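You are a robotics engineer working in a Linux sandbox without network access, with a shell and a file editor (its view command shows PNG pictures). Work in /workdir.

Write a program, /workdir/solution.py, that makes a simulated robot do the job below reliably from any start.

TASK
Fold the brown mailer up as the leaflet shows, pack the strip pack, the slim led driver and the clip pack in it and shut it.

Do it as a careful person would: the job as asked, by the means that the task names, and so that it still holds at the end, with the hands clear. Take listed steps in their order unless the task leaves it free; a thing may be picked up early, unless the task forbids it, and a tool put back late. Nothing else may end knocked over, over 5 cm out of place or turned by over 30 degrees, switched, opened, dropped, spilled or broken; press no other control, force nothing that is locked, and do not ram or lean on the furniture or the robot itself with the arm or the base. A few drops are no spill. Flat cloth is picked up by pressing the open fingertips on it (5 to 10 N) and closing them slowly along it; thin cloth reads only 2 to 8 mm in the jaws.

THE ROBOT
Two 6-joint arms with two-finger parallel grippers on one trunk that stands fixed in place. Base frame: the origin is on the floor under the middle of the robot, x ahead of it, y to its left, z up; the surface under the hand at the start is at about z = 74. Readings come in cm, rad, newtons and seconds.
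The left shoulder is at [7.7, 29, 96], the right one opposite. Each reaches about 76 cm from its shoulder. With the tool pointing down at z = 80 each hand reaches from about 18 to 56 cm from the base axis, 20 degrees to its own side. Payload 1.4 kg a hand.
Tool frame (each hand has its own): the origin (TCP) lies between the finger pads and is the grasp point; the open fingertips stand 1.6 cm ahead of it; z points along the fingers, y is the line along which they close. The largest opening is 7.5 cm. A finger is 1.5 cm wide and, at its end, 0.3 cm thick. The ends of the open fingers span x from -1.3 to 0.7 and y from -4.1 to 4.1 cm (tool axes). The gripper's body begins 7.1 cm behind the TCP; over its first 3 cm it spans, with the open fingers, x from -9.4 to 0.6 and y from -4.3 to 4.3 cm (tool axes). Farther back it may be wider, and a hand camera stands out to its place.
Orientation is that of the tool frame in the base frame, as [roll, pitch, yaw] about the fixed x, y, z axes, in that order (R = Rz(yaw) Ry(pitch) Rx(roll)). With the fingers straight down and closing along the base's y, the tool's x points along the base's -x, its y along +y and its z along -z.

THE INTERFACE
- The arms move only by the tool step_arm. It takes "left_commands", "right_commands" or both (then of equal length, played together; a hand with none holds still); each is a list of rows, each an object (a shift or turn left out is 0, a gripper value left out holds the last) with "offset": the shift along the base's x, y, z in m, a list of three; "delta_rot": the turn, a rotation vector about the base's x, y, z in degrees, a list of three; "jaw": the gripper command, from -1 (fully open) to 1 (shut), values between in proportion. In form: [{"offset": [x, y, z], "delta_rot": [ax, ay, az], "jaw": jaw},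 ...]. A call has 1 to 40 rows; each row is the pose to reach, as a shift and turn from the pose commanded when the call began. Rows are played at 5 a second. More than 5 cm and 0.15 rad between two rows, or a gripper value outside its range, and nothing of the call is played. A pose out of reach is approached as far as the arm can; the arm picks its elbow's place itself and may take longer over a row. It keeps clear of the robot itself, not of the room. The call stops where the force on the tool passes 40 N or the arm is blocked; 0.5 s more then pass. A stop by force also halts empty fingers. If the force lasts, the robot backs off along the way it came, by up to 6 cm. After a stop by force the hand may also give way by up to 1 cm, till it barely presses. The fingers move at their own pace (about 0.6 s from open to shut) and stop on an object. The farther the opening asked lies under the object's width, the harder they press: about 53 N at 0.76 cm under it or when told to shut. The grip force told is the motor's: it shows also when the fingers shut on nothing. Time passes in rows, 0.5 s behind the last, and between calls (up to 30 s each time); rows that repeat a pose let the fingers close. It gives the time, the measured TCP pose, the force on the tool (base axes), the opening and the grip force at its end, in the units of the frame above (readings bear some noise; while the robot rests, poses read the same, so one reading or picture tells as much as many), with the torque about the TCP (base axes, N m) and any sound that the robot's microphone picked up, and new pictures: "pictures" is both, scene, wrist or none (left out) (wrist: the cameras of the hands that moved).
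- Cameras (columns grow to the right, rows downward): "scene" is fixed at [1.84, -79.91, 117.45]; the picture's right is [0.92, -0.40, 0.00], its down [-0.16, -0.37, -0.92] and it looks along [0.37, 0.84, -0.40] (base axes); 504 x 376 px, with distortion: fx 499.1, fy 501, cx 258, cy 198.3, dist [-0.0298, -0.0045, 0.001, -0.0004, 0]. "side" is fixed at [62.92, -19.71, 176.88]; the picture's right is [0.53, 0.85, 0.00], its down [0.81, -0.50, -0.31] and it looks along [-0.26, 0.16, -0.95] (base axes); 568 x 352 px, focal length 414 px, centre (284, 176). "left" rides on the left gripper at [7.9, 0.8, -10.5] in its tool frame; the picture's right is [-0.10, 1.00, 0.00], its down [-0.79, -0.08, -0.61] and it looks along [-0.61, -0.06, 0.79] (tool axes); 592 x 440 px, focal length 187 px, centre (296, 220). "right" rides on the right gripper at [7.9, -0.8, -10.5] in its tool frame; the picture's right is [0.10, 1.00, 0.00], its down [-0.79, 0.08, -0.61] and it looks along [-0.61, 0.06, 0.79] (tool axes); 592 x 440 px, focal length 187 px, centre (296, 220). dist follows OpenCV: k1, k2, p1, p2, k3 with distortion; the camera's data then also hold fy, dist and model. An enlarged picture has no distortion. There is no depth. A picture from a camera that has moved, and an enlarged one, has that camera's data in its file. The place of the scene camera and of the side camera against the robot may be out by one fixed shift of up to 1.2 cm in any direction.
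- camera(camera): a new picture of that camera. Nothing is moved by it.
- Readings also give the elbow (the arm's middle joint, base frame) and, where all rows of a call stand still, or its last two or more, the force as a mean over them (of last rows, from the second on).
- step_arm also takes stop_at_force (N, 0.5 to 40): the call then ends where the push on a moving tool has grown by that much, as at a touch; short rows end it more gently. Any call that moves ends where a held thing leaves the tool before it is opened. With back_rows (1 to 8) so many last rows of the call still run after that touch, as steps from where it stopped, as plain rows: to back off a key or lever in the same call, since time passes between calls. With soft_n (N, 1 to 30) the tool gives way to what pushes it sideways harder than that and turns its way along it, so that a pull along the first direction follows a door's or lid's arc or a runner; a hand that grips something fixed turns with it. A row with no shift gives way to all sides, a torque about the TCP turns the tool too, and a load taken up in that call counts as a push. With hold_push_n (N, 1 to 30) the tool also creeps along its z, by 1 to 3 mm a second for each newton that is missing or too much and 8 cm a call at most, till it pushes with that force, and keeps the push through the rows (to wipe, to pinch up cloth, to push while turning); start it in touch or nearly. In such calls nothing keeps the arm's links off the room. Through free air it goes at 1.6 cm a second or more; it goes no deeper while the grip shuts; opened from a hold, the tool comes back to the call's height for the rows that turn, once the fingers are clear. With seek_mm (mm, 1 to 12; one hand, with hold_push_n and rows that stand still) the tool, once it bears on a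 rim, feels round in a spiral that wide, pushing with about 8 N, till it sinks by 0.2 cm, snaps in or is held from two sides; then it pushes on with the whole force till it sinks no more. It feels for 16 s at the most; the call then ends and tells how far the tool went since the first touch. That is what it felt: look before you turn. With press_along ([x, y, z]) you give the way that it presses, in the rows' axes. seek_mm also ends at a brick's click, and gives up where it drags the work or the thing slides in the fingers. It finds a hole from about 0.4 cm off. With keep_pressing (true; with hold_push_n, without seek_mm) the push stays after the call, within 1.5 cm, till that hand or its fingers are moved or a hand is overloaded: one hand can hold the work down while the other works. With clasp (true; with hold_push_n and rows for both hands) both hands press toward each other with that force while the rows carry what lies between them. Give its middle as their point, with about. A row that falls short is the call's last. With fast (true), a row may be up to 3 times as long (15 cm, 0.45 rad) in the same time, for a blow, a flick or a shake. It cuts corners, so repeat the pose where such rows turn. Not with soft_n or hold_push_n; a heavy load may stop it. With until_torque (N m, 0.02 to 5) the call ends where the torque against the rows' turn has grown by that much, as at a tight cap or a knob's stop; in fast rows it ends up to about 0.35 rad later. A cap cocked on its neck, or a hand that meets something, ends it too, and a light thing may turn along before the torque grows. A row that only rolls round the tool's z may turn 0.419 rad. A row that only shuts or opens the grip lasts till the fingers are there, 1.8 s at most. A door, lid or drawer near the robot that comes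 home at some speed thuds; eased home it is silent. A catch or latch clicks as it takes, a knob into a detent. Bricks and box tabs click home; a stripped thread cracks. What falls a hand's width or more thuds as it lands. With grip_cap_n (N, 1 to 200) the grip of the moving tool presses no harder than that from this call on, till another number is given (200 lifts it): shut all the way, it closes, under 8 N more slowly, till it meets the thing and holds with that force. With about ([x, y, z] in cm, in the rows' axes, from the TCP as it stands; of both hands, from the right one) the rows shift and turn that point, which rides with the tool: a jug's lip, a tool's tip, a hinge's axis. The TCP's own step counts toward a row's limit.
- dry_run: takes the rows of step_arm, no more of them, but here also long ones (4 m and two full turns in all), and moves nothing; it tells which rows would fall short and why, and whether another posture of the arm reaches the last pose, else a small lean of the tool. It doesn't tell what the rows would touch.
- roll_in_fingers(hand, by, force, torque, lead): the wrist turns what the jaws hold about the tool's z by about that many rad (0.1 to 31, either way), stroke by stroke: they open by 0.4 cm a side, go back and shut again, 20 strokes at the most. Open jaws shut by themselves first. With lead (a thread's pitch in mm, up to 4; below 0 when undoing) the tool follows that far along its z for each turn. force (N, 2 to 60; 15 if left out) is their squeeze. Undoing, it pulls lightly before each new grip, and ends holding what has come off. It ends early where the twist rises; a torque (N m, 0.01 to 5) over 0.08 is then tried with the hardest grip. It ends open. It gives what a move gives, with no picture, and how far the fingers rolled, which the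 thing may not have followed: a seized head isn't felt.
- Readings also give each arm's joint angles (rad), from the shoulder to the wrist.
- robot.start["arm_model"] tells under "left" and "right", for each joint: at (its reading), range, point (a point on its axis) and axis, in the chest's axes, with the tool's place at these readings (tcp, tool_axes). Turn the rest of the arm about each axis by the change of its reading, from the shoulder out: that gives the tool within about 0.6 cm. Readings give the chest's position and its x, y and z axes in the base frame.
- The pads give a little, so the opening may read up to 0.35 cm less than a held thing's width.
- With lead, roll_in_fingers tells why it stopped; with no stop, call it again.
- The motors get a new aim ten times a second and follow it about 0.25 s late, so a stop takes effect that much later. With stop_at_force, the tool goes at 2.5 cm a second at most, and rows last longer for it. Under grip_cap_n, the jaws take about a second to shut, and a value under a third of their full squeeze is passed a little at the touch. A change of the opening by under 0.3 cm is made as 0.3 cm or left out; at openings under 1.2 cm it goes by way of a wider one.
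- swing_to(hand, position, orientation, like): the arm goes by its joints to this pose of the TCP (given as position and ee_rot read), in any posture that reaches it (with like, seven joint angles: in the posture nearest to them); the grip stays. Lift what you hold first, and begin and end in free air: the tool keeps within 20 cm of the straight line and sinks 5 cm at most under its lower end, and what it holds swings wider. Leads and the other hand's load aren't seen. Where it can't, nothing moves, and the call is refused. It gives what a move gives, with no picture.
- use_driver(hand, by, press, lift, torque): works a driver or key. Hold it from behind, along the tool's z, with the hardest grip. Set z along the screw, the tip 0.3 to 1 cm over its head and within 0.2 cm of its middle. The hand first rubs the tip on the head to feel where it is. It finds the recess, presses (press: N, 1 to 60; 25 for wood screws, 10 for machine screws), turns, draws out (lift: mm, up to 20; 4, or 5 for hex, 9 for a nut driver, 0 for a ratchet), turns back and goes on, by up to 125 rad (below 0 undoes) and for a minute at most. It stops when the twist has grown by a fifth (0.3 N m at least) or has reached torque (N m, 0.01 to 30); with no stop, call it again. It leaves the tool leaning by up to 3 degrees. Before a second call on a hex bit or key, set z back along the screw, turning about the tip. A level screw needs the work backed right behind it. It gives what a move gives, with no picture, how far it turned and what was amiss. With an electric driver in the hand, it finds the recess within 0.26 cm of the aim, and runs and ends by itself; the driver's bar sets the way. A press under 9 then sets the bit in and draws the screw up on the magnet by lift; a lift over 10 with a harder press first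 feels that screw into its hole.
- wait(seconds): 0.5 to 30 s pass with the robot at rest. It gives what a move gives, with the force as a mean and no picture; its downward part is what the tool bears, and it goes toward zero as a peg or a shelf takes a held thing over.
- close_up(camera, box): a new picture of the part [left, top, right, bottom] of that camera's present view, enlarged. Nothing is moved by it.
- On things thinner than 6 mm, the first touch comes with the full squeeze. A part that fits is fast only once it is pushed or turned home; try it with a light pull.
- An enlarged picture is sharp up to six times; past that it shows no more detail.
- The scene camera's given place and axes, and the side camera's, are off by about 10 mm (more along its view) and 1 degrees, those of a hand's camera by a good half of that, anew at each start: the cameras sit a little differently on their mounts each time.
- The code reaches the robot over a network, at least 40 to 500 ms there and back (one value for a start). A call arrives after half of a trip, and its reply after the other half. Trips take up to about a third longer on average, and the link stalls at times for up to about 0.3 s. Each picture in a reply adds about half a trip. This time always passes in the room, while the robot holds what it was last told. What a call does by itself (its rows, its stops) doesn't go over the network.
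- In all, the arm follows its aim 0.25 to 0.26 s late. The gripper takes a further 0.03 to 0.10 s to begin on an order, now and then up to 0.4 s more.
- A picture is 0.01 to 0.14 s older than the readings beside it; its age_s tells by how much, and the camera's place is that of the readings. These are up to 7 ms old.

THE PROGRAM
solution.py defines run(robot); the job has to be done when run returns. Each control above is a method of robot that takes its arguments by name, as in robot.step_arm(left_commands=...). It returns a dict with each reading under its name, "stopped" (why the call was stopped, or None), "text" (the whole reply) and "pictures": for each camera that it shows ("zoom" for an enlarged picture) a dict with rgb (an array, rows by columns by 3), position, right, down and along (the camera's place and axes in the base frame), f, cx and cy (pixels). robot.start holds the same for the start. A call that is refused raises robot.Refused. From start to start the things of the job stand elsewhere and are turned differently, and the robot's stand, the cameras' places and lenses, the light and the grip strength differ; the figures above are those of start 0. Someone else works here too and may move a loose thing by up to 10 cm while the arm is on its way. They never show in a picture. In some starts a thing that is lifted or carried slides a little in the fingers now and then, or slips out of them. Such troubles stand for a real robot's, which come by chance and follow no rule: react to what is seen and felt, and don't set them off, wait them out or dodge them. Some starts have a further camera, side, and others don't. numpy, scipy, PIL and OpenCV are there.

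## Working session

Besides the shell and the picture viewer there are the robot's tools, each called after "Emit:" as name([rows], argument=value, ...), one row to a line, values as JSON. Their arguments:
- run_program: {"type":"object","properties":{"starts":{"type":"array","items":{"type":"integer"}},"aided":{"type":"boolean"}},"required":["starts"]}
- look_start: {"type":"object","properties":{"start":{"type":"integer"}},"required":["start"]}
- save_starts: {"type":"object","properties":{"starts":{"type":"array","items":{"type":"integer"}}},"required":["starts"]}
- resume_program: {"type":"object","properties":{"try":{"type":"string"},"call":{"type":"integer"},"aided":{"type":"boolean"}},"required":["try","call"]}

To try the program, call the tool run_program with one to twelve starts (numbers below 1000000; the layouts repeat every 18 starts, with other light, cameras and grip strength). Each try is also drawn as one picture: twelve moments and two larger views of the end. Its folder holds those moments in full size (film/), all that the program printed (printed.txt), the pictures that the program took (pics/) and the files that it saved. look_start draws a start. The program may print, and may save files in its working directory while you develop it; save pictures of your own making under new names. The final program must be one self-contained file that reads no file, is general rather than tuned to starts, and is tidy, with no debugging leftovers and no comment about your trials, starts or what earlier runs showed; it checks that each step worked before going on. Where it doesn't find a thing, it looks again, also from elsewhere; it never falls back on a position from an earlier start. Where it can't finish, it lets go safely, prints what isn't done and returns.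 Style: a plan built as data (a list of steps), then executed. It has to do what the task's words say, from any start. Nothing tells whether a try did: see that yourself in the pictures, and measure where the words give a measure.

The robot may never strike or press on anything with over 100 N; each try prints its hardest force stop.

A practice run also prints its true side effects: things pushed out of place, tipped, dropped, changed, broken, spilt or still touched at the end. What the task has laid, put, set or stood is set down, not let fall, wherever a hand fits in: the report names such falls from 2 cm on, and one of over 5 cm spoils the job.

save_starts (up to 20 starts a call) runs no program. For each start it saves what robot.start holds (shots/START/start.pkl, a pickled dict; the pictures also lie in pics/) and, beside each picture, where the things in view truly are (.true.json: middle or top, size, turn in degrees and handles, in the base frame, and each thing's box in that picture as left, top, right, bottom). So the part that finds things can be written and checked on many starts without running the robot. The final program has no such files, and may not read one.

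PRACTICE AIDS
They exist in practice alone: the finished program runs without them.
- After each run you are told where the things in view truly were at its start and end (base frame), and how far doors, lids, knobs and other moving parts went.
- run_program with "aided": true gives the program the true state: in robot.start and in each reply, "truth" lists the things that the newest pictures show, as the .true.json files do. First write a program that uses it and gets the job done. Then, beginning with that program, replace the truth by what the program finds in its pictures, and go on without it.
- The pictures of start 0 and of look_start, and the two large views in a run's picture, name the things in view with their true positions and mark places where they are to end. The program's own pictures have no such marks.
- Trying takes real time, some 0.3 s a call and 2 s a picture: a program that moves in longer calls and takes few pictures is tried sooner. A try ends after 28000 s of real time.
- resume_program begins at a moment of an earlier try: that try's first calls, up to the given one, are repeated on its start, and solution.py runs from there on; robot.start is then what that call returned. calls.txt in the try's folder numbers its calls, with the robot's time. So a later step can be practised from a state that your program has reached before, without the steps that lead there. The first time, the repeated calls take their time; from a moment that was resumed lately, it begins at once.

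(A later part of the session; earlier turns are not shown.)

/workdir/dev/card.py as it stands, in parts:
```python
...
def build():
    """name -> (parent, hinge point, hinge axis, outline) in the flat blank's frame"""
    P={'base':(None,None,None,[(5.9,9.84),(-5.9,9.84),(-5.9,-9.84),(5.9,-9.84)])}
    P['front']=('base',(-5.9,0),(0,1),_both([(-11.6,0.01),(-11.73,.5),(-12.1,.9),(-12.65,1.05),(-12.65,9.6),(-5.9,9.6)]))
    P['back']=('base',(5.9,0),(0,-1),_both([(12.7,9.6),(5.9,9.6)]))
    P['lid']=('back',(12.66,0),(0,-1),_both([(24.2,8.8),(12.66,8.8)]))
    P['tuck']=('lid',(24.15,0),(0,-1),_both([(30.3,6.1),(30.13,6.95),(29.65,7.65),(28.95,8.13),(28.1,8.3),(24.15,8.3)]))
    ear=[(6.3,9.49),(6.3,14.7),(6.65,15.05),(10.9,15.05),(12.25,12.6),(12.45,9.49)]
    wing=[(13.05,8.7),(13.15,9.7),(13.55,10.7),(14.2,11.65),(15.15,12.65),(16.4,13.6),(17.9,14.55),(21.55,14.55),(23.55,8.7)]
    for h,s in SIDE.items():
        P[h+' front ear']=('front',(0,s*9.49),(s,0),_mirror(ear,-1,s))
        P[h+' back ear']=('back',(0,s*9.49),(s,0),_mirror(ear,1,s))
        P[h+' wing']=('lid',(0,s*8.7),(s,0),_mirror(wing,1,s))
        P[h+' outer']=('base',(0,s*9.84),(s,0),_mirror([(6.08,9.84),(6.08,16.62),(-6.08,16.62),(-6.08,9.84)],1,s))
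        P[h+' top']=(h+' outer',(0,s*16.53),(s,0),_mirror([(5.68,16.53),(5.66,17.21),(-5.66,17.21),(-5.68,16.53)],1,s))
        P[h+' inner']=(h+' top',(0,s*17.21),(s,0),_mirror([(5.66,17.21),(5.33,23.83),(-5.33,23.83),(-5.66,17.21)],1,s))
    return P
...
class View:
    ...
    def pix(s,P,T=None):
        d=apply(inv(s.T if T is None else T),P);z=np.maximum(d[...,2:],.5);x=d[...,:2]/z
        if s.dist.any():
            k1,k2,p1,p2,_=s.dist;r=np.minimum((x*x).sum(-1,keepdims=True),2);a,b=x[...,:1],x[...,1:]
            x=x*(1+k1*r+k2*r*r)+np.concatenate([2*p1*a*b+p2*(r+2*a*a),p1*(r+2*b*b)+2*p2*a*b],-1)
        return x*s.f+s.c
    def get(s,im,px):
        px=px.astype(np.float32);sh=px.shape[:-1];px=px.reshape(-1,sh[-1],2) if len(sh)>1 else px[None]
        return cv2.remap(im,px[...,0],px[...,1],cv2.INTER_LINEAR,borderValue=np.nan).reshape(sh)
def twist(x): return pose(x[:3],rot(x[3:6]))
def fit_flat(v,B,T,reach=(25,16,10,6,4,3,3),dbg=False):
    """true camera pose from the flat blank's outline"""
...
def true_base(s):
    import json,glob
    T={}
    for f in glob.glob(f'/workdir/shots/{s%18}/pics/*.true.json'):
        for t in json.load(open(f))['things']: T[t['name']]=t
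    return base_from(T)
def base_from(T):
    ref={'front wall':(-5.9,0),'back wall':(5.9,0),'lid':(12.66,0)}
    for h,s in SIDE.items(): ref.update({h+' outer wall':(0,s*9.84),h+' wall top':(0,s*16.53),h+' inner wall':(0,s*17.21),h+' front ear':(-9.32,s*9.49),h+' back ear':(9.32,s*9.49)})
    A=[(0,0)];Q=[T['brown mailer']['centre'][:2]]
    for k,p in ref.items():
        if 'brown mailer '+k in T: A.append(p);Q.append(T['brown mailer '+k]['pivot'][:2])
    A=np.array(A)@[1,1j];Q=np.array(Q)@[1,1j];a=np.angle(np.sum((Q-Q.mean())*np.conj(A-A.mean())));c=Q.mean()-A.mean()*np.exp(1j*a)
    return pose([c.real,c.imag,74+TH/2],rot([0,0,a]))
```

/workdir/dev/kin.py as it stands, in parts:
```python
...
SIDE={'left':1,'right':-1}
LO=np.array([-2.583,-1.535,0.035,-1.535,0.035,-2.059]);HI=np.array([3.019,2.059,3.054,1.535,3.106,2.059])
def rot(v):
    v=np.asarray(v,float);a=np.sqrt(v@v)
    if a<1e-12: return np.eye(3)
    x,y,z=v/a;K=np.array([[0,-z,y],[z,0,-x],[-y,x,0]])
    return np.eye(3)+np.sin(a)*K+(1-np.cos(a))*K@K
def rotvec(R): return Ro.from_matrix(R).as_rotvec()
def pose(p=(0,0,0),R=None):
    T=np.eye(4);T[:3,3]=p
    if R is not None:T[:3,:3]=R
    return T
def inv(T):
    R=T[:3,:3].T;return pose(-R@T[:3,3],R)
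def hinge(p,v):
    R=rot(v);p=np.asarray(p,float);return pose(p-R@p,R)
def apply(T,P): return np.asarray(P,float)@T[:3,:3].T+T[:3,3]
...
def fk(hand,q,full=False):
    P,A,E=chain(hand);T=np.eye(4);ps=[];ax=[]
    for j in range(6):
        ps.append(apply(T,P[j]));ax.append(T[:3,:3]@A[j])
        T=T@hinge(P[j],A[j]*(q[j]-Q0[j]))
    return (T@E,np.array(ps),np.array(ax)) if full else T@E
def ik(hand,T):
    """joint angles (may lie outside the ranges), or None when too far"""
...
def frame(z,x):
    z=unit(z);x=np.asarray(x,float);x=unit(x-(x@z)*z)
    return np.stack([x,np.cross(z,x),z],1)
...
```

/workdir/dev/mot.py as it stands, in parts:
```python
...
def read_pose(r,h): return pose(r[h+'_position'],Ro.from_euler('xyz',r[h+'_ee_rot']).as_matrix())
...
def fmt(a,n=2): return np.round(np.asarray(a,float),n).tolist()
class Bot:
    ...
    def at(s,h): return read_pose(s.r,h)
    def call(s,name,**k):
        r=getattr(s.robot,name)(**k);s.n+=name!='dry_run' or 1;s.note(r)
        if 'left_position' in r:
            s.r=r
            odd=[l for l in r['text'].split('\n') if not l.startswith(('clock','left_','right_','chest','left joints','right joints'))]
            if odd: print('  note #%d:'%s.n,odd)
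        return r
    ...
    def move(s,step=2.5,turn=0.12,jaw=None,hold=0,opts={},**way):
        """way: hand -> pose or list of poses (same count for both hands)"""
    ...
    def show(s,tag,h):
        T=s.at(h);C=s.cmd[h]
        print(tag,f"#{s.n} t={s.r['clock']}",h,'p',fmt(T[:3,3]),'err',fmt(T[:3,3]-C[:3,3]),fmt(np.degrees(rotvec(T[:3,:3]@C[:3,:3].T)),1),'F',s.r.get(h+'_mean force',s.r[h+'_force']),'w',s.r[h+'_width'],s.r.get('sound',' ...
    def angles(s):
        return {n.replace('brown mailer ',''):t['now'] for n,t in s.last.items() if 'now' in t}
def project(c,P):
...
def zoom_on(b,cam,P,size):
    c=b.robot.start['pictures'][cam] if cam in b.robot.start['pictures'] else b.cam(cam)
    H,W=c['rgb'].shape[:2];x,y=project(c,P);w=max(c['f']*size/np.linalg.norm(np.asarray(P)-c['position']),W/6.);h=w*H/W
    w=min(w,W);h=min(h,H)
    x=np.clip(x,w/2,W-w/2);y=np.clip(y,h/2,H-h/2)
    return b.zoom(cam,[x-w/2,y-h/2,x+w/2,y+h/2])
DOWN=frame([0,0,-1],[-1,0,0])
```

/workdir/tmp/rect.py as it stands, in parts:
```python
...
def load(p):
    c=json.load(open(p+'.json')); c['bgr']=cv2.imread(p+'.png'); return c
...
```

```bash
cd /workdir; cat > dev/calib.py <<'E'
import numpy as np, cv2
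from kin import *
from card import *
from scipy.optimize import least_squares
TIP=np.array([0.55,0.12,1.55])   # the corner of a fingertip that the hand's camera sees foremost
def find_tips(v,T,width):
    """pixels of the two fingertips' ends; T is the tool pose that goes with the view"""
    out=[];K=4
    for s in (-1,1):
        y=s*(width/2+TIP[1]);p=v.pix(apply(T,[TIP[0],y,TIP[2]]));back=v.pix(apply(T,[TIP[0],y+s*.2,TIP[2]-2.5]))
        L=np.linalg.norm(back-p);d=(back-p)/L;n=np.array([-d[1],d[0]]);R=1.1*L
        a=np.arange(-R,1.6*R,1/K*L/25);c=np.arange(-R,R,1/K*L/25)
        px=p+a[:,None,None]*d+c[None,:,None]*n;im=v.get(v.lum,px)
        if not np.isfinite(im).all(): return None
        dark=np.percentile(im[-len(a)//6:],8);light=np.median(im[:len(a)//3])
        if light<1.6*dark+10: return None
        _,lab=cv2.connectedComponents((im<(dark+light)/2).astype(np.uint8));k=np.bincount(lab[-1][lab[-1]>0]).argmax()
        ys,xs=np.nonzero(lab==k);top=ys.min()
        if top==0: return None
        out.append(p+a[top]*d+c[xs[(ys>top+K)&(ys<top+3*K)]].mean()*n)
    return np.array(out)
class ArmCal:
    SIG=np.r_[[1.5,1.,.6],[.012]*3,[.015]*3,[.06]*3,[.6,.6,.9],[.012]*3]
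    def __init__(s,hand,X0): s.hand=hand;s.X0=X0;s.set(np.zeros(18))
    def set(s,x):
        s.x=x;o=pose([6,30*SIDE[s.hand],92]);s.base=o@twist(x[:6])@inv(o);s.dq=x[6:12];s.X=s.X0@twist(x[12:18])
    def true_q(s,q): return s.base@fk(s.hand,q+s.dq)
    def true(s,T): return s.true_q(ik(s.hand,T))
    def joints(s,T):
        q=ik(s.hand,inv(s.base)@T);return None if q is None else q-s.dq
    def margin(s,T):
        q=s.joints(T);return -9 if q is None else float(np.min(np.minimum(q-LO,HI-q)))
    def told(s,T): return fk(s.hand,s.joints(T))
def solve(cals,views,tips,B,fixB=False):
    """views: (hand, q, camera pose in the blank's frame, weight matrix); tips: (hand, width, directions)"""
    hs=list(cals);N=18*len(hs)
    def res(x,parts=False):
        Bx=B@twist([x[N],x[N+1],0,0,0,x[N+2]]);r=[]
        for i,h in enumerate(hs): cals[h].set(x[18*i:18*i+18])
        for h,q,C,L in views:
            e=inv(Bx@C)@cals[h].true_q(q)@cals[h].X;r.append(L@np.r_[e[:3,3],rotvec(e[:3,:3])])
        if parts: return np.array(r),Bx
        r=[a/(1+a@a/40)**.25 for a in r]
        for h,w,d in tips:
            P=apply(inv(cals[h].X),[[TIP[0],s*(w/2+TIP[1]),TIP[2]] for s in(-1,1)]);r.append((P[:,:2]/P[:,2:]-d).ravel()/.0015)
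        return np.concatenate(r+[x[18*i:18*i+18]/ArmCal.SIG for i in range(len(hs))]+[x[N:]/(1e-3 if fixB else 10)])
    x=least_squares(res,np.r_[np.concatenate([cals[h].x for h in hs]),0,0,0],max_nfev=8).x
    return res(x,True)
def weight(H):
    """whitening of a view's pose error: the fit's own doubt plus that of the arm"""
    cov=np.linalg.inv(H)+np.diag([.05**2]*3+[.003**2]*3)
    return np.linalg.cholesky(np.linalg.inv(cov)).T
E
cat > tmp/cal4.py <<'E'
import sys;sys.path.insert(0,'/workdir/tmp');sys.path.insert(0,'/workdir/dev')
from mot import *
from calib import *
np.set_printoptions(precision=2,suppress=True,linewidth=220)
out=pickle.load(open('tmp/cal1.pkl','rb'))
for s,L in out.items():
  st,D=pickle.load(open(f'runs/006_start{s}/data.pkl','rb'));B=true_base(s)
  for h in SIDE:
    Ls=[d for d in L if d[0]==h];Ds=[d for d in D if d[0]==h]
    X0=inv(read_pose(Ls[0][1],h))@Ls[0][2];cal=ArmCal(h,X0)
    views=[(h,ik(h,d[2]@inv(X0)),inv(B)@d[3],weight(d[6])) for d in Ls[2:]]
    r,_=solve({h:cal},views,[],B,True)
    print(s,h,cal.x[:3],np.degrees(cal.x[3:12]),cal.x[12:15],np.degrees(cal.x[15:]),np.sort(np.linalg.norm(r,axis=1))[[11,-2,-1]])
    rays=[]
    for _,rr,pic in Ds[:2]:
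        v=View(pic);t=find_tips(v,v.T@inv(X0),rr[h+'_width']);d=(t-v.c)/v.f;rays.append((rr[h+'_width'],d))
    def f(y): return np.concatenate([(lambda P:(P[:,:2]/P[:,2:]-d).ravel())(apply(inv(cal.X@twist([0,0,0,0,0,0]))@hinge([-4.4,0,0],[0,0,y[3]]),[[y[0],sg*(w/2+y[1]),y[2]] for sg in(-1,1)])) for w,d in rays])*187
    o=least_squares(f,[.55,.12,1.55,0]);print('    tip',o.x[:3],np.degrees(o.x[3]),o.fun)
    o=least_squares(lambda y:f([y[0],.1,y[1],y[2]]),[.55,1.55,0]);print('    tip',o.x[:2],np.degrees(o.x[2]))
E
python3 tmp/cal4.py
```

```text
2 left [ 0.72 -0.17 -0.22] [ 0.4  -0.42 -0.04  0.07  0.28 -0.01  1.69  0.61 -1.07] [ 0.26 -0.01 -0.55] [0.33 0.07 0.01] [1.87 3.17 3.35]
    tip [0.29 0.2  1.81] 0.24002410319594306 [ 0.09 -0.41 -0.09  0.39 -0.32  0.22 -0.1  -0.18]
    tip [0.52 1.44] 0.5388003877035229
2 right [ 1.36  0.02 -0.09] [-0.44 -0.78 -0.07 -0.11  0.61  0.42  2.53 -0.63 -3.25] [ 0.09 -0.41 -0.62] [0.07 0.32 0.06] [ 1.83  4.32 32.38]
    tip [0.47 0.16 1.62] 0.004757986694181728 [ 0.11 -0.04  0.04 -0.21 -0.02  0.25  0.09  0.  ]
    tip [0.62 1.4 ] -0.12481252425383045
10 left [ 1.48  1.16 -0.23] [ 0.66 -0.23  0.03 -0.04  0.29  0.13  3.65 -2.64  5.92] [-0.27  0.49 -0.09] [ 0.3  -0.31 -0.44] [2.07 3.01 3.45]
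    tip [0.38 0.16 1.61] -0.6474607415813574 [-0.05 -0.22 -0.12 -0.05 -0.11 -0.03  0.01  0.31]
    tip [0.52 1.37] -0.5294407740018889
10 right [-1.07  0.12  0.2 ] [-0.33 -0.77  0.11  0.17  0.51  0.55 -3.08  1.58  1.83] [ 0.23  0.23 -1.78] [0.07 0.01 0.02] [1.64 3.32 3.51]Traceback (most recent call last):
  File "/workdir/tmp/cal4.py", line 16, in <module>
    v=View(pic);t=find_tips(v,v.T@inv(X0),rr[h+'_width']);d=(t-v.c)/v.f;rays.append((rr[h+'_width'],d))
                                                             ~^~~~
TypeError: unsupported operand type(s) for -: 'NoneType' and 'float'
```

```bash
cd /workdir; sed -i 's/find_tips(v,v.T@inv(X0)/find_tips(v,v.T@inv(cal.X)/' tmp/cal4.py; python3 tmp/cal4.py
```

```text
2 left [ 0.72 -0.17 -0.22] [ 0.4  -0.42 -0.04  0.07  0.28 -0.01  1.69  0.61 -1.07] [ 0.26 -0.01 -0.55] [0.33 0.07 0.01] [1.87 3.17 3.35]
    tip [0.3 0.2 1.8] 0.3233991967934529 [ 0.07 -0.43 -0.13  0.43 -0.34  0.21 -0.09 -0.18]
    tip [0.53 1.43] 0.61621600723396
2 right [ 1.36  0.02 -0.09] [-0.44 -0.78 -0.07 -0.11  0.61  0.42  2.53 -0.63 -3.25] [ 0.09 -0.41 -0.62] [0.07 0.32 0.06] [ 1.83  4.32 32.38]
    tip [0.48 0.16 1.61] 0.05837512243606879 [ 0.11  0.01  0.03 -0.26  0.    0.24  0.13  0.03]
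    tip [0.64 1.37] -0.08288407957185413
10 left [ 1.48  1.16 -0.23] [ 0.66 -0.23  0.03 -0.04  0.29  0.13  3.65 -2.64  5.92] [-0.27  0.49 -0.09] [ 0.3  -0.31 -0.44] [2.07 3.01 3.45]
    tip [0.39 0.16 1.58] -0.6674349163692996 [-0.04 -0.18 -0.09 -0.16 -0.06 -0.01  0.03  0.36]
    tip [0.52 1.37] -0.5636643947310922
10 right [-1.07  0.12  0.2 ] [-0.33 -0.77  0.11  0.17  0.51  0.55 -3.08  1.58  1.83] [ 0.23  0.23 -1.78] [0.07 0.01 0.02] [1.64 3.32 3.51]Traceback (most recent call last):
  File "/workdir/tmp/cal4.py", line 16, in <module>
    v=View(pic);t=find_tips(v,v.T@inv(cal.X),rr[h+'_width']);d=(t-v.c)/v.f;rays.append((rr[h+'_width'],d))
                                                                ~^~~~
TypeError: unsupported operand type(s) for -: 'NoneType' and 'float'
```

```bash
cd /workdir; sed -i 's/^TIP=np.array(\[0.55,0.12,1.55\])/TIP=np.array([0.42,0.16,1.6])/' dev/calib.py
cat > dev/rig.py <<'E'
"""development rig: calibrated motion in the true frame, logging to a file, saved states"""
import os,pickle,numpy as np
from mot import *
from calib import *
import builtins
def log(*a):
    with open('log.txt','a') as f: builtins.print(*a,file=f)
import mot; mot.print=log
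END=np.array([0.08,0,1.6])   # middle of the shut fingers' end
def tool(p,z,x,at=END):
    R=frame(z,x);return pose(np.asarray(p,float)-R@np.asarray(at,float),R)
def lean(az,tilt):
    """pointing direction: tilt degrees from straight down, toward azimuth az"""
    a,t=np.radians([az,tilt]);return np.array([np.sin(t)*np.cos(a),np.sin(t)*np.sin(a),-np.cos(t)])
def hz(az): return np.array([np.cos(np.radians(az)),np.sin(np.radians(az)),0])
class Rig(Bot):
    def __init__(s,robot):
        super().__init__(robot)
        key='/workdir/states/%s.pkl'%s.key()
        s.resumed=s.r['clock']>0
        if s.resumed: s.__dict__.update(pickle.load(open(key,'rb')));log('resumed',key)
    def key(s): return '_'.join(str(v) for v in [s.r['clock'],*s.r['left_position'],*s.r['right_position']])
    def save(s,tag):
        s.call('wait',seconds=.5)
        os.makedirs('/workdir/states',exist_ok=True)
        pickle.dump({k:v for k,v in s.__dict__.items() if k not in('robot','r','resumed')},open('/workdir/states/%s.pkl'%s.key(),'wb'))
        log('SAVED',tag,'call',s.n,'t',s.r['clock'])
    def calibrate(s):
        s.B=base_from(s.truth);c=s.B[:3,3];s.start=s.robot.start
        s.cal={h:ArmCal(h,inv(s.at(h))@View(s.r['pictures'][h]).T) for h in SIDE};views=[];tips=[]
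        poses=[(0,14,14,0,10,0),(6,12,7,-50,35,60),(-2,17,5,-80,40,-50),(8,10,12,-20,25,-60),(2,13,6,-10,5,60),(10,17,9,-60,45,10),(0,10,4,-40,20,-10)]
        s.move(**{h:pose([c[0],SIDE[h]*16,92],DOWN) for h in SIDE})
        for k,(u,v,z,az,tilt,roll) in enumerate(poses):
            way={h:pose([c[0]+u,c[1]*.5+g*v,74+z+2],rot(np.cross([0,0,-1],hz(g*az))*np.radians(tilt))@rot([0,0,g*np.radians(roll)])@DOWN) for h,g in SIDE.items()}
            r=s.move(**way,hold=2,step=4,turn=.145,opts={'pictures':'wrist'})
            for h in SIDE:
                v=View(r['pictures'][h]);cal=s.cal[h];q=ik(h,v.T@inv(cal.X0))
                C,n,med,H,_=fit_flat(v,s.B,cal.true_q(q)@cal.X,reach=(40,30,20,12,8,6,4,3,3))
                if n>120 and med<.35: views.append((h,q,inv(s.B)@C,weight(H)))
                t=find_tips(v,v.T@inv(cal.X),r[h+'_width']) if k>2 else None
                if t is not None: tips.append((h,r[h+'_width'],(t-v.c)/v.f))
                log('cal',h,n,round(med,2),None if t is None else fmt(t,1))
            res,_=solve(s.cal,views,tips,s.B,True)
        log('residuals',fmt(np.linalg.norm(res,axis=1),1))
        for h in SIDE: log(h,fmt(s.cal[h].x[:3]),fmt(np.degrees(s.cal[h].x[3:12])),fmt(s.cal[h].x[12:15]))
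    def go(s,step=2.5,turn=.12,jaw=None,hold=0,opts={},**way):
        """like move, but the poses are true ones in the frame of the mailer's base (z from the table)"""
        W=s.W();way={h:([w] if np.ndim(w)==2 else list(w)) for h,w in way.items()}
        return s.move(step,turn,jaw,hold,opts,**{h:[s.cal[h].told(W@T) for T in w] for h,w in way.items()})
    def W(s): return s.B@pose([0,0,-TH/2])
    def now(s,h): return inv(s.W())@s.cal[h].true(s.at(h))
    def aim(s,h): return inv(s.W())@s.cal[h].true(s.cmd[h])
    def tell(s,tag,*hands):
        out=[tag,f"#{s.n} t={s.r['clock']}"]
        for h in hands:
            p=apply(s.now(h),END);out+=[h,fmt(p),'lag',fmt(p-apply(s.aim(h),END)),'F',fmt(s.W()[:3,:3].T@s.r.get(h+'_mean force',s.r[h+'_force']),1)]
        m=s.last.get('brown mailer')
        if m: out+=['box',fmt(apply(inv(s.W()),m['centre']),1),round(m['yaw']+90-np.degrees(np.arctan2(s.B[1,0],s.B[0,0])),0),m['tilt']]
        log(*out,{short(k):round(v) for k,v in s.angles().items() if abs(v)>=1.5})
def short(n): return n.replace('left ','L').replace('right ','R').replace(' wall','').replace('front ear','fe').replace('back ear','be').replace('wall top','top').replace('lid wing','wing').replace(' flap','')
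def shifted(T,d): return pose(T[:3,3]+d,T[:3,:3])
E
cat > solution.py <<'E'
import sys;sys.path.insert(0,'/workdir/dev')
from rig import *
def run(robot):
    b=Rig(robot)
    b.calibrate();b.save('cal')
    # touch tests
    for h,g in SIDE.items():
        b.go(**{k:tool([0,SIDE[k]*16,10],[0,0,-1],[-1,0,0]) for k in SIDE},jaw={k:1 for k in SIDE})
        for z,x in ((lean(0,0),hz(180)),(lean(-g*70,35),hz(180+g*40))):
            b.go(**{h:tool([0,g*5,1.5],z,x)},hold=1);b.tell('above',h)
            for d in (.8,.5,.3,.1,-.1,-.3,-.6,-1.):
                b.go(**{h:tool([0,g*5,d],z,x)},hold=2);b.tell('z %.1f'%d,h)
            b.go(**{h:tool([0,g*5,4],z,x)})
E
```

```text
(no output)
```

Emit:
run_program(starts=[2], aided=true)

```text
start 2: the program ran to its end; ended at 92 s after 51 calls; force stops 0; side effects: none; picture: runs/007_start2/film.png
truly, at the start (base frame, cm): brown mailer middle [36.3, 6.1, 74.1], turned -97.0 degrees; strip pack middle [26.1, -25.4, 74.8], turned -113.0 degrees; brown mailer inside top [36.7, 6.0, 74.3], turned -97.0 degrees; slim led driver middle [41.6, 39.9, 74.9], turned -89.0 degrees; clip pack middle [58.9, 34.8, 74.8], turned 174.0 degrees; brown mailer right front ear middle [25.9, -4.9, 74.1], turned to -0.0 degrees (shut 90.0, open 0.0); blue plug middle [26.3, 65.8, 74.7], turned -90.0 degrees; brown mailer right outer wall middle [34.8, -7.0, 74.1], turned to -0.0 degrees (shut 90.0, open 0.0); brown mailer right wall top middle [34.4, -10.7, 74.1], turned to 0.0 degrees (shut 90.0, open 0.0); brown mailer right inner wall middle [33.9, -14.3, 74.1], turned to 0.0 degrees (shut 90.0, open 0.0); brown mailer front wall middle [27.2, 7.1, 74.1], turned to 0.0 degrees (shut 90.0, open 0.0); blue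 test lead middle [40.7, 65.7, 74.3]; brown mailer right back ear middle [44.0, -7.0, 74.1], turned to 0.0 degrees (shut 90.0, open 0.0); brown mailer back wall middle [45.5, 5.0, 74.1], turned to -0.0 degrees (shut 90.0, open 0.0); brown mailer left front ear middle [28.7, 19.2, 74.1], turned to -0.0 degrees (shut 90.0, open 0.0); brown mailer right lid wing middle [53.3, -7.2, 74.1], turned to 0.0 degrees (shut 90.0, open 0.0)
truly, at the end (base frame, cm): brown mailer middle [36.9, 6.0, 74.2], turned -97.0 degrees; strip pack middle [26.1, -25.4, 74.8], turned -113.0 degrees; brown mailer inside top [37.3, 6.0, 74.3], turned -97.0 degrees; slim led driver middle [41.6, 39.9, 74.9], turned -89.0 degrees; clip pack middle [58.9, 34.8, 74.8], turned 174.0 degrees; brown mailer right outer wall middle [35.4, -7.1, 74.2], turned to 0.0 degrees (shut 90.0, open 0.0); brown mailer left wall top middle [38.9, 22.8, 74.1], turned to 0.0 degrees (shut 90.0, open 0.0); brown mailer front wall middle [27.8, 7.1, 74.2], turned to 0.1 degrees (shut 90.0, open 0.0); brown mailer right front ear middle [26.5, -5.0, 74.2], turned to 0.0 degrees (shut 90.0, open 0.0); brown mailer left outer wall middle [38.4, 19.1, 74.2], turned to -0.0 degrees (shut 90.0, open 0.0); brown mailer right wall top middle [35.0, -10.8, 74.2], turned to -0.0 degrees (shut 90.0, open 0.0); brown mailer left inner wall middle [39.3, 26.4, 74.2], turned to 0.0 degrees (shut 90.0, open 0.0); brown mailer right back ear middle [44.6, -7.1, 74.2], turned to 0.2 degrees (shut 90.0, open 0.0); brown mailer back wall middle [46.1, 4.9, 74.2], turned to -0.0 degrees (shut 90.0, open 0.0); brown mailer left front ear middle [29.3, 19.1, 74.2], turned to 0.0 degrees (shut 90.0, open 0.0); brown mailer left back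 ear middle [47.4, 17.0, 74.2], turned to 0.0 degrees (shut 90.0, open 0.0)
truly, parts that move: brown mailer right front ear turns from 90 (shut) to 0 (open) degrees: -0 at the start, -0 to -0 on the way, 0 at the end; brown mailer right outer wall turns from 90 (shut) to 0 (open) degrees: -0 at the start, -0 to 0.1 on the way, 0 at the end; brown mailer right wall top turns from 90 (shut) to 0 (open) degrees: 0 at the start, 0 to 0 on the way, -0 at the end; brown mailer right inner wall turns from 90 (shut) to 0 (open) degrees: 0 at the start, 0 to 0 on the way, -0 at the end; brown mailer front wall turns from 90 (shut) to 0 (open) degrees: 0 at the start, 0 to 0.1 on the way, 0.1 at the end; brown mailer right back ear turns from 90 (shut) to 0 (open) degrees: 0 at the start, 0 to 0.2 on the way, 0.2 at the end; brown mailer back wall turns from 90 (shut) to 0 (open) degrees: -0 at the start, -0 to -0 on the way, -0 at the end; brown mailer left front ear turns from 90 (shut) to 0 (open) degrees: -0 at the start, -0 to -0 on the way, 0 at the end
```

```bash
cd /workdir; cat > L <<'E'
#!/bin/bash
# show the log of the newest run(s)
d=$(ls -dt /workdir/runs/*/ | head -1); echo $d; cat $d/log.txt | cut -c1-${1:-260}
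E
chmod +x L; ./L
```

```text
/workdir/runs/007_start2/
cal left 295 0.25 None
cal right 305 0.19 None
cal left 201 0.15 None
cal right 224 0.24 None
cal left 279 0.2 None
cal right 272 0.17 None
cal left 257 0.18 [[242.9, 206.9], [341.5, 198.5]]
cal right 272 0.18 [[243.9, 202.5], [342.3, 210.4]]
cal left 179 0.15 [[243.1, 207.2], [341.5, 198.5]]
cal right 178 0.19 [[244.0, 202.3], [341.8, 209.5]]
cal left 213 0.17 [[242.9, 207.7], [341.7, 198.4]]
cal right 226 0.17 [[243.6, 202.4], [336.4, 207.6]]
cal left 237 0.18 [[243.1, 207.0], [341.5, 198.3]]
cal right 275 0.19 [[244.2, 201.6], [342.2, 210.6]]
residuals [1.0, 1.2, 1.0, 0.9, 2.4, 2.0, 0.8, 0.9, 1.6, 2.2, 1.6, 1.8, 0.9, 1.2]
left [0.81, -0.15, -0.26] [0.24, -0.15, -0.09, 0.14, -0.14, 0.12, 1.79, 0.87, -0.8] [0.3, -0.04, -0.55]
right [1.6, 0.15, -0.36] [-0.37, -0.52, -0.01, -0.01, -0.2, 1.06, 2.5, -0.41, -3.44] [0.17, -0.28, -0.78]
SAVED cal call 9 t 30.2
above #11 t=34.1 left [-0.08, 5.01, 1.63] lag [-0.08, 0.01, 0.13] F [-3.5, 1.2, 1.3] box [-0.0, 0.0, 0.1] -0.0 0 {}
z 0.8 #12 t=35.5 left [-0.07, 4.99, 0.95] lag [-0.07, -0.01, 0.15] F [-0.5, 0.5, 1.2] box [-0.0, 0.0, 0.1] -0.0 0 {}
z 0.5 #13 t=36.8 left [-0.03, 5.05, 0.64] lag [-0.03, 0.05, 0.14] F [-2.1, 0.8, 1.2] box [-0.0, 0.0, 0.1] -0.0 0 {}
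z 0.3 #14 t=38.1 left [-0.04, 5.0, 0.42] lag [-0.04, -0.0, 0.12] F [-1.0, 0.6, 1.8] box [-0.0, 0.0, 0.1] -0.0 0 {}
z 0.1 #15 t=39.5 left [-0.04, 5.01, 0.25] lag [-0.04, 0.01, 0.15] F [-0.3, 0.4, 1.7] box [-0.0, 0.0, 0.1] -0.0 0 {}
z -0.1 #16 t=40.8 left [-0.05, 5.01, 0.2] lag [-0.05, 0.01, 0.3] F [-0.4, 0.4, 5.5] box [-0.0, 0.0, 0.1] -0.0 0 {}
z -0.3 #17 t=42.1 left [-0.06, 5.01, 0.16] lag [-0.06, 0.01, 0.46] F [-0.9, 0.5, 9.7] box [-0.0, 0.0, 0.1] -0.0 0 {}
z -0.6 #18 t=43.5 left [-0.07, 5.05, 0.09] lag [-0.07, 0.05, 0.69] F [1.6, -0.1, 14.8] box [-0.0, 0.0, 0.1] -0.0 0 {}
z -1.0 #19 t=44.8 left [-0.11, 5.04, 0.01] lag [-0.11, 0.04, 1.01] F [0.9, 0.4, 21.5] box [-0.0, 0.0, 0.1] -0.0 0 {}
above #21 t=48.7 left [-0.02, 5.16, 1.54] lag [-0.02, 0.16, 0.04] F [-0.4, -0.2, 2.6] box [-0.0, 0.0, 0.1] -0.0 0 {}
z 0.8 #22 t=50.0 left [-0.03, 5.15, 0.8] lag [-0.03, 0.15, -0.0] F [-0.7, -0.1, 1.9] box [-0.0, 0.0, 0.1] -0.0 0 {}
z 0.5 #23 t=51.3 left [-0.0, 5.12, 0.53] lag [-0.0, 0.12, 0.03] F [-0.6, 0.2, 1.4] box [-0.0, 0.0, 0.1] -0.0 0 {}
z 0.3 #24 t=52.7 left [-0.0, 5.03, 0.41] lag [-0.0, 0.03, 0.11] F [-1.0, 0.3, 3.7] box [-0.0, -0.1, 0.1] -0.0 0 {}
z 0.1 #25 t=54.0 left [-0.01, 4.89, 0.37] lag [-0.01, -0.11, 0.27] F [-1.0, 1.1, 5.6] box [-0.0, -0.2, 0.1] -0.0 0 {}
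z -0.1 #26 t=55.3 left [0.0, 4.83, 0.36] lag [0.0, -0.17, 0.46] F [-2.3, 1.5, 6.5] box [0.1, -0.2, 0.1] -0.0 0 {}
z -0.3 #27 t=56.6 left [0.01, 4.69, 0.34] lag [0.01, -0.31, 0.64] F [-1.7, 2.9, 8.1] box [0.1, -0.4, 0.1] -0.0 0 {}
z -0.6 #28 t=58.0 left [0.11, 4.52, 0.27] lag [0.11, -0.48, 0.87] F [-2.8, 3.4, 10.5] box [0.1, -0.6, 0.1] -0.0 0 {}
z -1.0 #29 t=59.3 left [0.2, 4.25, 0.24] lag [0.2, -0.75, 1.24] F [-2.8, 4.8, 13.5] box [0.3, -0.9, 0.1] 1.0 0 {}
above #32 t=65.1 right [-0.02, -4.95, 1.61] lag [-0.02, 0.05, 0.11] F [-2.4, -3.0, 0.4] box [0.3, -0.9, 0.2] -0.0 0 {}
z 0.8 #33 t=66.4 right [-0.02, -4.95, 1.1] lag [-0.02, 0.05, 0.3] F [-0.6, -1.4, 0.8] box [0.3, -0.9, 0.2] -0.0 0 {}
z 0.5 #34 t=67.7 right [-0.04, -4.97, 0.76] lag [-0.04, 0.03, 0.26] F [0.4, -0.1, 1.2] box [0.3, -0.9, 0.2] -0.0 0 {}
z 0.3 #35 t=69.0 right [-0.08, -4.99, 0.49] lag [-0.08, 0.01, 0.19] F [-0.4, -0.8, 0.6] box [0.3, -0.9, 0.2] -0.0 0 {}
z 0.1 #36 t=70.4 right [-0.05, -4.93, 0.31] lag [-0.05, 0.07, 0.21] F [0.1, -0.1, 1.4] box [0.3, -0.9, 0.2] -0.0 0 {}
z -0.1 #37 t=71.7 right [-0.06, -4.99, 0.1] lag [-0.06, 0.01, 0.2] F [-1.6, -2.2, 1.6] box [0.3, -0.9, 0.1] -0.0 0 {}
z -0.3 #38 t=73.0 right [-0.08, -4.98, 0.05] lag [-0.08, 0.02, 0.35] F [-3.5, -3.8, 4.7] box [0.3, -0.9, 0.1] -0.0 0 {}
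z -0.6 #39 t=74.4 right [-0.09, -4.98, -0.03] lag [-0.09, 0.02, 0.57] F [-2.7, -3.5, 8.6] box [0.3, -0.9, 0.1] -0.0 0 {}
z -1.0 #40 t=75.7 right [-0.15, -4.96, -0.09] lag [-0.15, 0.04, 0.91] F [0.2, -0.7, 12.8] box [0.3, -0.9, 0.1] -0.0 0 {}
above #42 t=79.5 right [0.05, -5.09, 1.42] lag [0.05, -0.09, -0.08] F [0.6, 0.8, -1.3] box [0.3, -0.9, 0.1] -0.0 0 {}
z 0.8 #43 t=80.9 right [0.07, -5.12, 0.77] lag [0.07, -0.12, -0.03] F [-0.5, -0.3, 1.9] box [0.3, -0.9, 0.1] -0.0 0 {}
z 0.5 #44 t=82.2 right [0.07, -5.11, 0.47] lag [0.07, -0.11, -0.03] F [-0.7, -0.2, 2.1] box [0.3, -0.9, 0.1] -0.0 0 {}
z 0.3 #45 t=83.5 right [0.04, -5.13, 0.29] lag [0.04, -0.13, -0.01] F [-0.8, -0.2, 2.0] box [0.3, -0.9, 0.1] -0.0 0 {}
z 0.1 #46 t=84.9 right [0.06, -5.01, 0.22] lag [0.06, -0.01, 0.12] F [-1.9, -1.9, 3.9] box [0.3, -0.8, 0.1] -0.0 0 {}
z -0.1 #47 t=86.2 right [0.06, -4.82, 0.22] lag [0.06, 0.18, 0.32] F [-0.7, -1.6, 4.5] box [0.3, -0.7, 0.1] -0.0 0 {}
z -0.3 #48 t=87.5 right [0.09, -4.74, 0.17] lag [0.09, 0.26, 0.47] F [-0.5, -1.4, 5.3] box [0.4, -0.5, 0.1] -0.0 0 {}
z -0.6 #49 t=88.9 right [0.16, -4.51, 0.11] lag [0.16, 0.49, 0.71] F [-0.9, -2.0, 6.6] box [0.5, -0.3, 0.1] -0.0 0 {}
z -1.0 #50 t=90.2 right [0.28, -4.21, 0.06] lag [0.28, 0.79, 1.06] F [-2.4, -4.4, 10.2] box [0.6, 0.1, 0.1] -0.0 0 {}
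```

```bash
cd /workdir; cat > solution.py <<'E'
import sys;sys.path.insert(0,'/workdir/dev')
from rig import *
def run(robot):
    b=Rig(robot)
    H=lambda z:tool([3.5,-6,z],lean(80,25),hz(180))
    F=lambda u,z,t=20:tool([u,4,z],lean(0,t),hz(90))
    b.go(left=F(-13.5,6),right=H(4),jaw={'left':1,'right':1})
    b.go(left=F(-13.5,.6),right=H(-.3),hold=1);b.tell('down','left','right')
    b.go(left=F(-13.5,-.1),hold=1);b.tell('table','left')
    b.go(left=F(-12.55,-.1),step=.3,hold=1);b.tell('push','left')
    R=6.75
    for th in (5,10,20,30,45):
        a=np.radians(th);b.go(left=F(-5.9-(R-.15-th*.02)*np.cos(a),(R-th*.02)*np.sin(a)-.1),step=.3,hold=1);b.tell('lift %d'%th,'left')
        if th==20: zoom_on(b,'scene',apply(b.W(),[-10,4,2]),20)
    def P(th,r=5.,off=.4):
        a=np.radians(th);return F(-5.9-r*np.cos(a)-off*np.sin(a),.135+r*np.sin(a)-off*np.cos(a))
    for top in (60,90,120,150,170):
        b.go(left=[P(t) for t in range(45,top+1,5)],step=1,hold=2);b.tell('at %d'%top,'left')
        zoom_on(b,'scene',apply(b.W(),[-5,0,2]),40)
        b.go(left=[P(t) for t in range(top,44,-5)]+[F(-14,4)],step=1,hold=0);b.tell('let go','left')
        b.call('wait',seconds=3);b.tell('3 s')
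        b.call('wait',seconds=10);b.tell('13 s')
        b.go(left=[F(-14,.6),F(-12,.6)] if top<100 else F(-12,3))
E
```

```text
(no output)
```

Emit:
resume_program(try="007_start2", call=9, aided=true)

```text
start 2: the program crashed; ended at 30 s after 0 calls; force stops 0; side effects: none; picture: runs/008_start2/film.png
truly, at the start (base frame, cm): brown mailer middle [36.3, 6.1, 74.1], turned -97.0 degrees; strip pack middle [26.1, -25.4, 74.8], turned -113.0 degrees; brown mailer inside top [36.7, 6.0, 74.3], turned -97.0 degrees; slim led driver middle [41.6, 39.9, 74.9], turned -89.0 degrees; clip pack middle [58.9, 34.8, 74.8], turned 174.0 degrees; brown mailer right front ear middle [25.9, -4.9, 74.1], turned to -0.0 degrees (shut 90.0, open 0.0); blue plug middle [26.3, 65.8, 74.7], turned -90.0 degrees; brown mailer right outer wall middle [34.8, -7.0, 74.1], turned to -0.0 degrees (shut 90.0, open 0.0); brown mailer right wall top middle [34.4, -10.7, 74.1], turned to 0.0 degrees (shut 90.0, open 0.0); brown mailer right inner wall middle [33.9, -14.3, 74.1], turned to 0.0 degrees (shut 90.0, open 0.0); brown mailer front wall middle [27.2, 7.1, 74.1], turned to 0.0 degrees (shut 90.0, open 0.0); blue test lead middle [40.7, 65.7, 74.3]; brown mailer right back ear middle [44.0, -7.0, 74.1], turned to 0.0 degrees (shut 90.0, open 0.0); brown mailer back wall middle [45.5, 5.0, 74.1], turned to -0.0 degrees (shut 90.0, open 0.0); brown mailer left front ear middle [28.7, 19.2, 74.1], turned to -0.0 degrees (shut 90.0, open 0.0); brown mailer right lid wing middle [53.3, -7.2, 74.1], turned to 0.0 degrees (shut 90.0, open 0.0)
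truly, at the end (base frame, cm): brown mailer middle [36.3, 6.1, 74.1], turned -97.0 degrees; strip pack middle [26.1, -25.4, 74.8], turned -113.0 degrees; brown mailer inside top [36.7, 6.0, 74.3], turned -97.0 degrees; slim led driver middle [41.6, 39.9, 74.9], turned -89.0 degrees; clip pack middle [58.9, 34.8, 74.8], turned 174.0 degrees; brown mailer right outer wall middle [34.8, -7.0, 74.1], turned to -0.0 degrees (shut 90.0, open 0.0); brown mailer right wall top middle [34.4, -10.7, 74.1], turned to 0.0 degrees (shut 90.0, open 0.0); brown mailer left outer wall middle [37.8, 19.2, 74.1], turned to -0.0 degrees (shut 90.0, open 0.0); brown mailer right inner wall middle [33.9, -14.3, 74.1], turned to 0.0 degrees (shut 90.0, open 0.0); brown mailer right back ear middle [44.0, -7.0, 74.1], turned to 0.0 degrees (shut 90.0, open 0.0); brown mailer left wall top middle [38.3, 22.8, 74.1], turned to 0.0 degrees (shut 90.0, open 0.0); brown mailer left front ear middle [28.7, 19.2, 74.1], turned to -0.0 degrees (shut 90.0, open 0.0); brown mailer left back ear middle [46.8, 17.1, 74.1], turned to 0.0 degrees (shut 90.0, open 0.0); brown mailer right front ear middle [25.9, -4.9, 74.1], turned to -0.0 degrees (shut 90.0, open 0.0); brown mailer front wall middle [27.2, 7.1, 74.1], turned to 0.0 degrees (shut 90.0, open 0.0); brown mailer back wall middle [45.5, 5.0, 74.1], turned to -0.0 degrees (shut 90.0, open 0.0)
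truly, parts that move: brown mailer right front ear turns from 90 (shut) to 0 (open) degrees: -0 at the start, -0 to -0 on the way, -0 at the end; brown mailer right outer wall turns from 90 (shut) to 0 (open) degrees: -0 at the start, -0 to -0 on the way, -0 at the end; brown mailer right wall top turns from 90 (shut) to 0 (open) degrees: 0 at the start, 0 to 0 on the way, 0 at the end; brown mailer right inner wall turns from 90 (shut) to 0 (open) degrees: 0 at the start, 0 to 0 on the way, 0 at the end; brown mailer front wall turns from 90 (shut) to 0 (open) degrees: 0 at the start, 0 to 0 on the way, 0 at the end; brown mailer right back ear turns from 90 (shut) to 0 (open) degrees: 0 at the start, 0 to 0 on the way, 0 at the end; brown mailer back wall turns from 90 (shut) to 0 (open) degrees: -0 at the start, -0 to -0 on the way, -0 at the end; brown mailer left front ear turns from 90 (shut) to 0 (open) degrees: -0 at the start, -0 to -0 on the way, -0 at the end
Traceback (most recent call last):
  File "solution.py", line 4, in run
    b=Rig(robot)
  File "/workdir/dev/rig.py", line 21, in __init__
    if s.resumed: s.__dict__.update(pickle.load(open(key,'rb')));log('resumed',key)
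                                                ~~~~^^^^^^^^^^
FileNotFoundError: [Errno 2] No such file or directory: '/workdir/states/30.2_36.44_12.98_80.14_36.37_-6.86_80.09.pkl'
```

```bash
cd /workdir; ./L
```

```text
/workdir/runs/008_start2/
cat: /workdir/runs/008_start2//log.txt: No such file or directory
```

```bash
cd /workdir; ls -la states; head -12 runs/007_start2/calls.txt; id
```

```text
total 2692
drwxr-xr-x 2 agent agent    4096 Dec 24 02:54 .
drwxr-xr-x 9 agent agent    4096 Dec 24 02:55 ..
-rw-r--r-- 1 agent agent 2745423 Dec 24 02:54 30.2_36.46_13.0_80.14_36.38_-6.84_80.1.pkl
1 4.3 s step_arm
2 5.8 s step_arm
3 9.3 s step_arm
4 13.8 s step_arm
5 16.5 s step_arm
6 21.5 s step_arm
7 25.0 s step_arm
8 28.0 s step_arm
9 30.2 s wait
10 32.0 s step_arm
11 34.1 s step_arm
12 35.5 s step_arm
uid=1000(agent) gid=1000(agent) groups=1000(agent)
```

```bash
cd /workdir; python3 - <<'E'
s=open('dev/rig.py').read()
s=s.replace("""        key='/workdir/states/%s.pkl'%s.key()
        s.resumed=s.r['clock']>0
        if s.resumed: s.__dict__""","""        s.resumed=s.r['clock']>0
        num=lambda k:np.array([float(a) for a in k.split('_')])
        if s.resumed:
            key='/workdir/states/'+min(os.listdir('/workdir/states'),key=lambda f:np.abs(num(f[:-4])-num(s.key())).sum())
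            log('state off by',fmt(num(os.path.basename(key)[:-4])-num(s.key())))
            s.__dict__""")
s=s.replace("s.start=s.robot.start\n","s.start=None\n")
open('dev/rig.py','w').write(s)
E
```

```text
(no output)
```

Emit:
resume_program(try="007_start2", call=9, aided=true)

```text
start 2: the program ran to its end; ended at 176 s after 46 calls; force stops 0; side effects: mailer is still touched; picture: runs/009_start2/film.png
truly, at the start (base frame, cm): brown mailer middle [36.3, 6.1, 74.1], turned -97.0 degrees; strip pack middle [26.1, -25.4, 74.8], turned -113.0 degrees; brown mailer inside top [36.7, 6.0, 74.3], turned -97.0 degrees; slim led driver middle [41.6, 39.9, 74.9], turned -89.0 degrees; clip pack middle [58.9, 34.8, 74.8], turned 174.0 degrees; brown mailer right front ear middle [25.9, -4.9, 74.1], turned to -0.0 degrees (shut 90.0, open 0.0); blue plug middle [26.3, 65.8, 74.7], turned -90.0 degrees; brown mailer right outer wall middle [34.8, -7.0, 74.1], turned to -0.0 degrees (shut 90.0, open 0.0); brown mailer right wall top middle [34.4, -10.7, 74.1], turned to 0.0 degrees (shut 90.0, open 0.0); brown mailer right inner wall middle [33.9, -14.3, 74.1], turned to 0.0 degrees (shut 90.0, open 0.0); brown mailer front wall middle [27.2, 7.1, 74.1], turned to 0.0 degrees (shut 90.0, open 0.0); blue test lead middle [40.7, 65.7, 74.3]; brown mailer right back ear middle [44.0, -7.0, 74.1], turned to 0.0 degrees (shut 90.0, open 0.0); brown mailer back wall middle [45.5, 5.0, 74.1], turned to -0.0 degrees (shut 90.0, open 0.0); brown mailer left front ear middle [28.7, 19.2, 74.1], turned to -0.0 degrees (shut 90.0, open 0.0); brown mailer right lid wing middle [53.3, -7.2, 74.1], turned to 0.0 degrees (shut 90.0, open 0.0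)
truly, at the end (base frame, cm): brown mailer middle [36.5, 6.2, 74.1], turned -97.0 degrees; strip pack middle [26.1, -25.4, 74.8], turned -113.0 degrees; brown mailer inside top [36.9, 6.2, 74.3], turned -97.0 degrees; slim led driver middle [41.6, 39.9, 74.9], turned -89.0 degrees; clip pack middle [58.9, 34.8, 74.8], turned 174.0 degrees; brown mailer front wall middle [27.4, 7.4, 74.2], turned to 0.0 degrees (shut 90.0, open 0.0); brown mailer right outer wall middle [34.8, -6.9, 74.1], turned to 0.0 degrees (shut 90.0, open 0.0); brown mailer right back ear middle [44.0, -7.0, 74.1], turned to 0.0 degrees (shut 90.0, open 0.0); brown mailer left front ear middle [29.0, 19.4, 74.2], turned to 0.0 degrees (shut 90.0, open 0.0); brown mailer back wall middle [45.7, 5.0, 74.1], turned to 0.0 degrees (shut 90.0, open 0.0); brown mailer right wall top middle [34.4, -10.5, 74.2], turned to -0.0 degrees (shut 90.0, open 0.0); brown mailer right front ear middle [25.9, -4.7, 74.1], turned to 0.0 degrees (shut 90.0, open 0.0); brown mailer right inner wall middle [33.9, -14.1, 74.2], turned to -0.0 degrees (shut 90.0, open 0.0); brown mailer left outer wall middle [38.2, 19.3, 74.2], turned to -0.0 degrees (shut 90.0, open 0.0); brown mailer right lid wing middle [53.3, -7.2, 74.2], turned to 0.0 degrees (shut 90.0, open 0.0); brown mailer lid middle [54.7, 3.9, 74.2], turned to -0.0 degrees (shut 90.0, open 0.0)
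truly, parts that move: brown mailer right front ear turns from 90 (shut) to 0 (open) degrees: -0 at the start, -0 to -0 on the way, 0 at the end; brown mailer right outer wall turns from 90 (shut) to 0 (open) degrees: -0 at the start, -0 to -0 on the way, 0 at the end; brown mailer right wall top turns from 90 (shut) to 0 (open) degrees: 0 at the start, 0 to 0 on the way, -0 at the end; brown mailer right inner wall turns from 90 (shut) to 0 (open) degrees: 0 at the start, 0 to 0 on the way, -0 at the end; brown mailer front wall turns from 90 (shut) to 0 (open) degrees: 0 at the start, 0 to 0 on the way, 0 at the end; brown mailer right back ear turns from 90 (shut) to 0 (open) degrees: 0 at the start, 0 to 0 on the way, 0 at the end; brown mailer back wall turns from 90 (shut) to 0 (open) degrees: -0 at the start, -0 to -0 on the way, 0 at the end; brown mailer left front ear turns from 90 (shut) to 0 (open) degrees: -0 at the start, -0 to 0.1 on the way, 0 at the end
```

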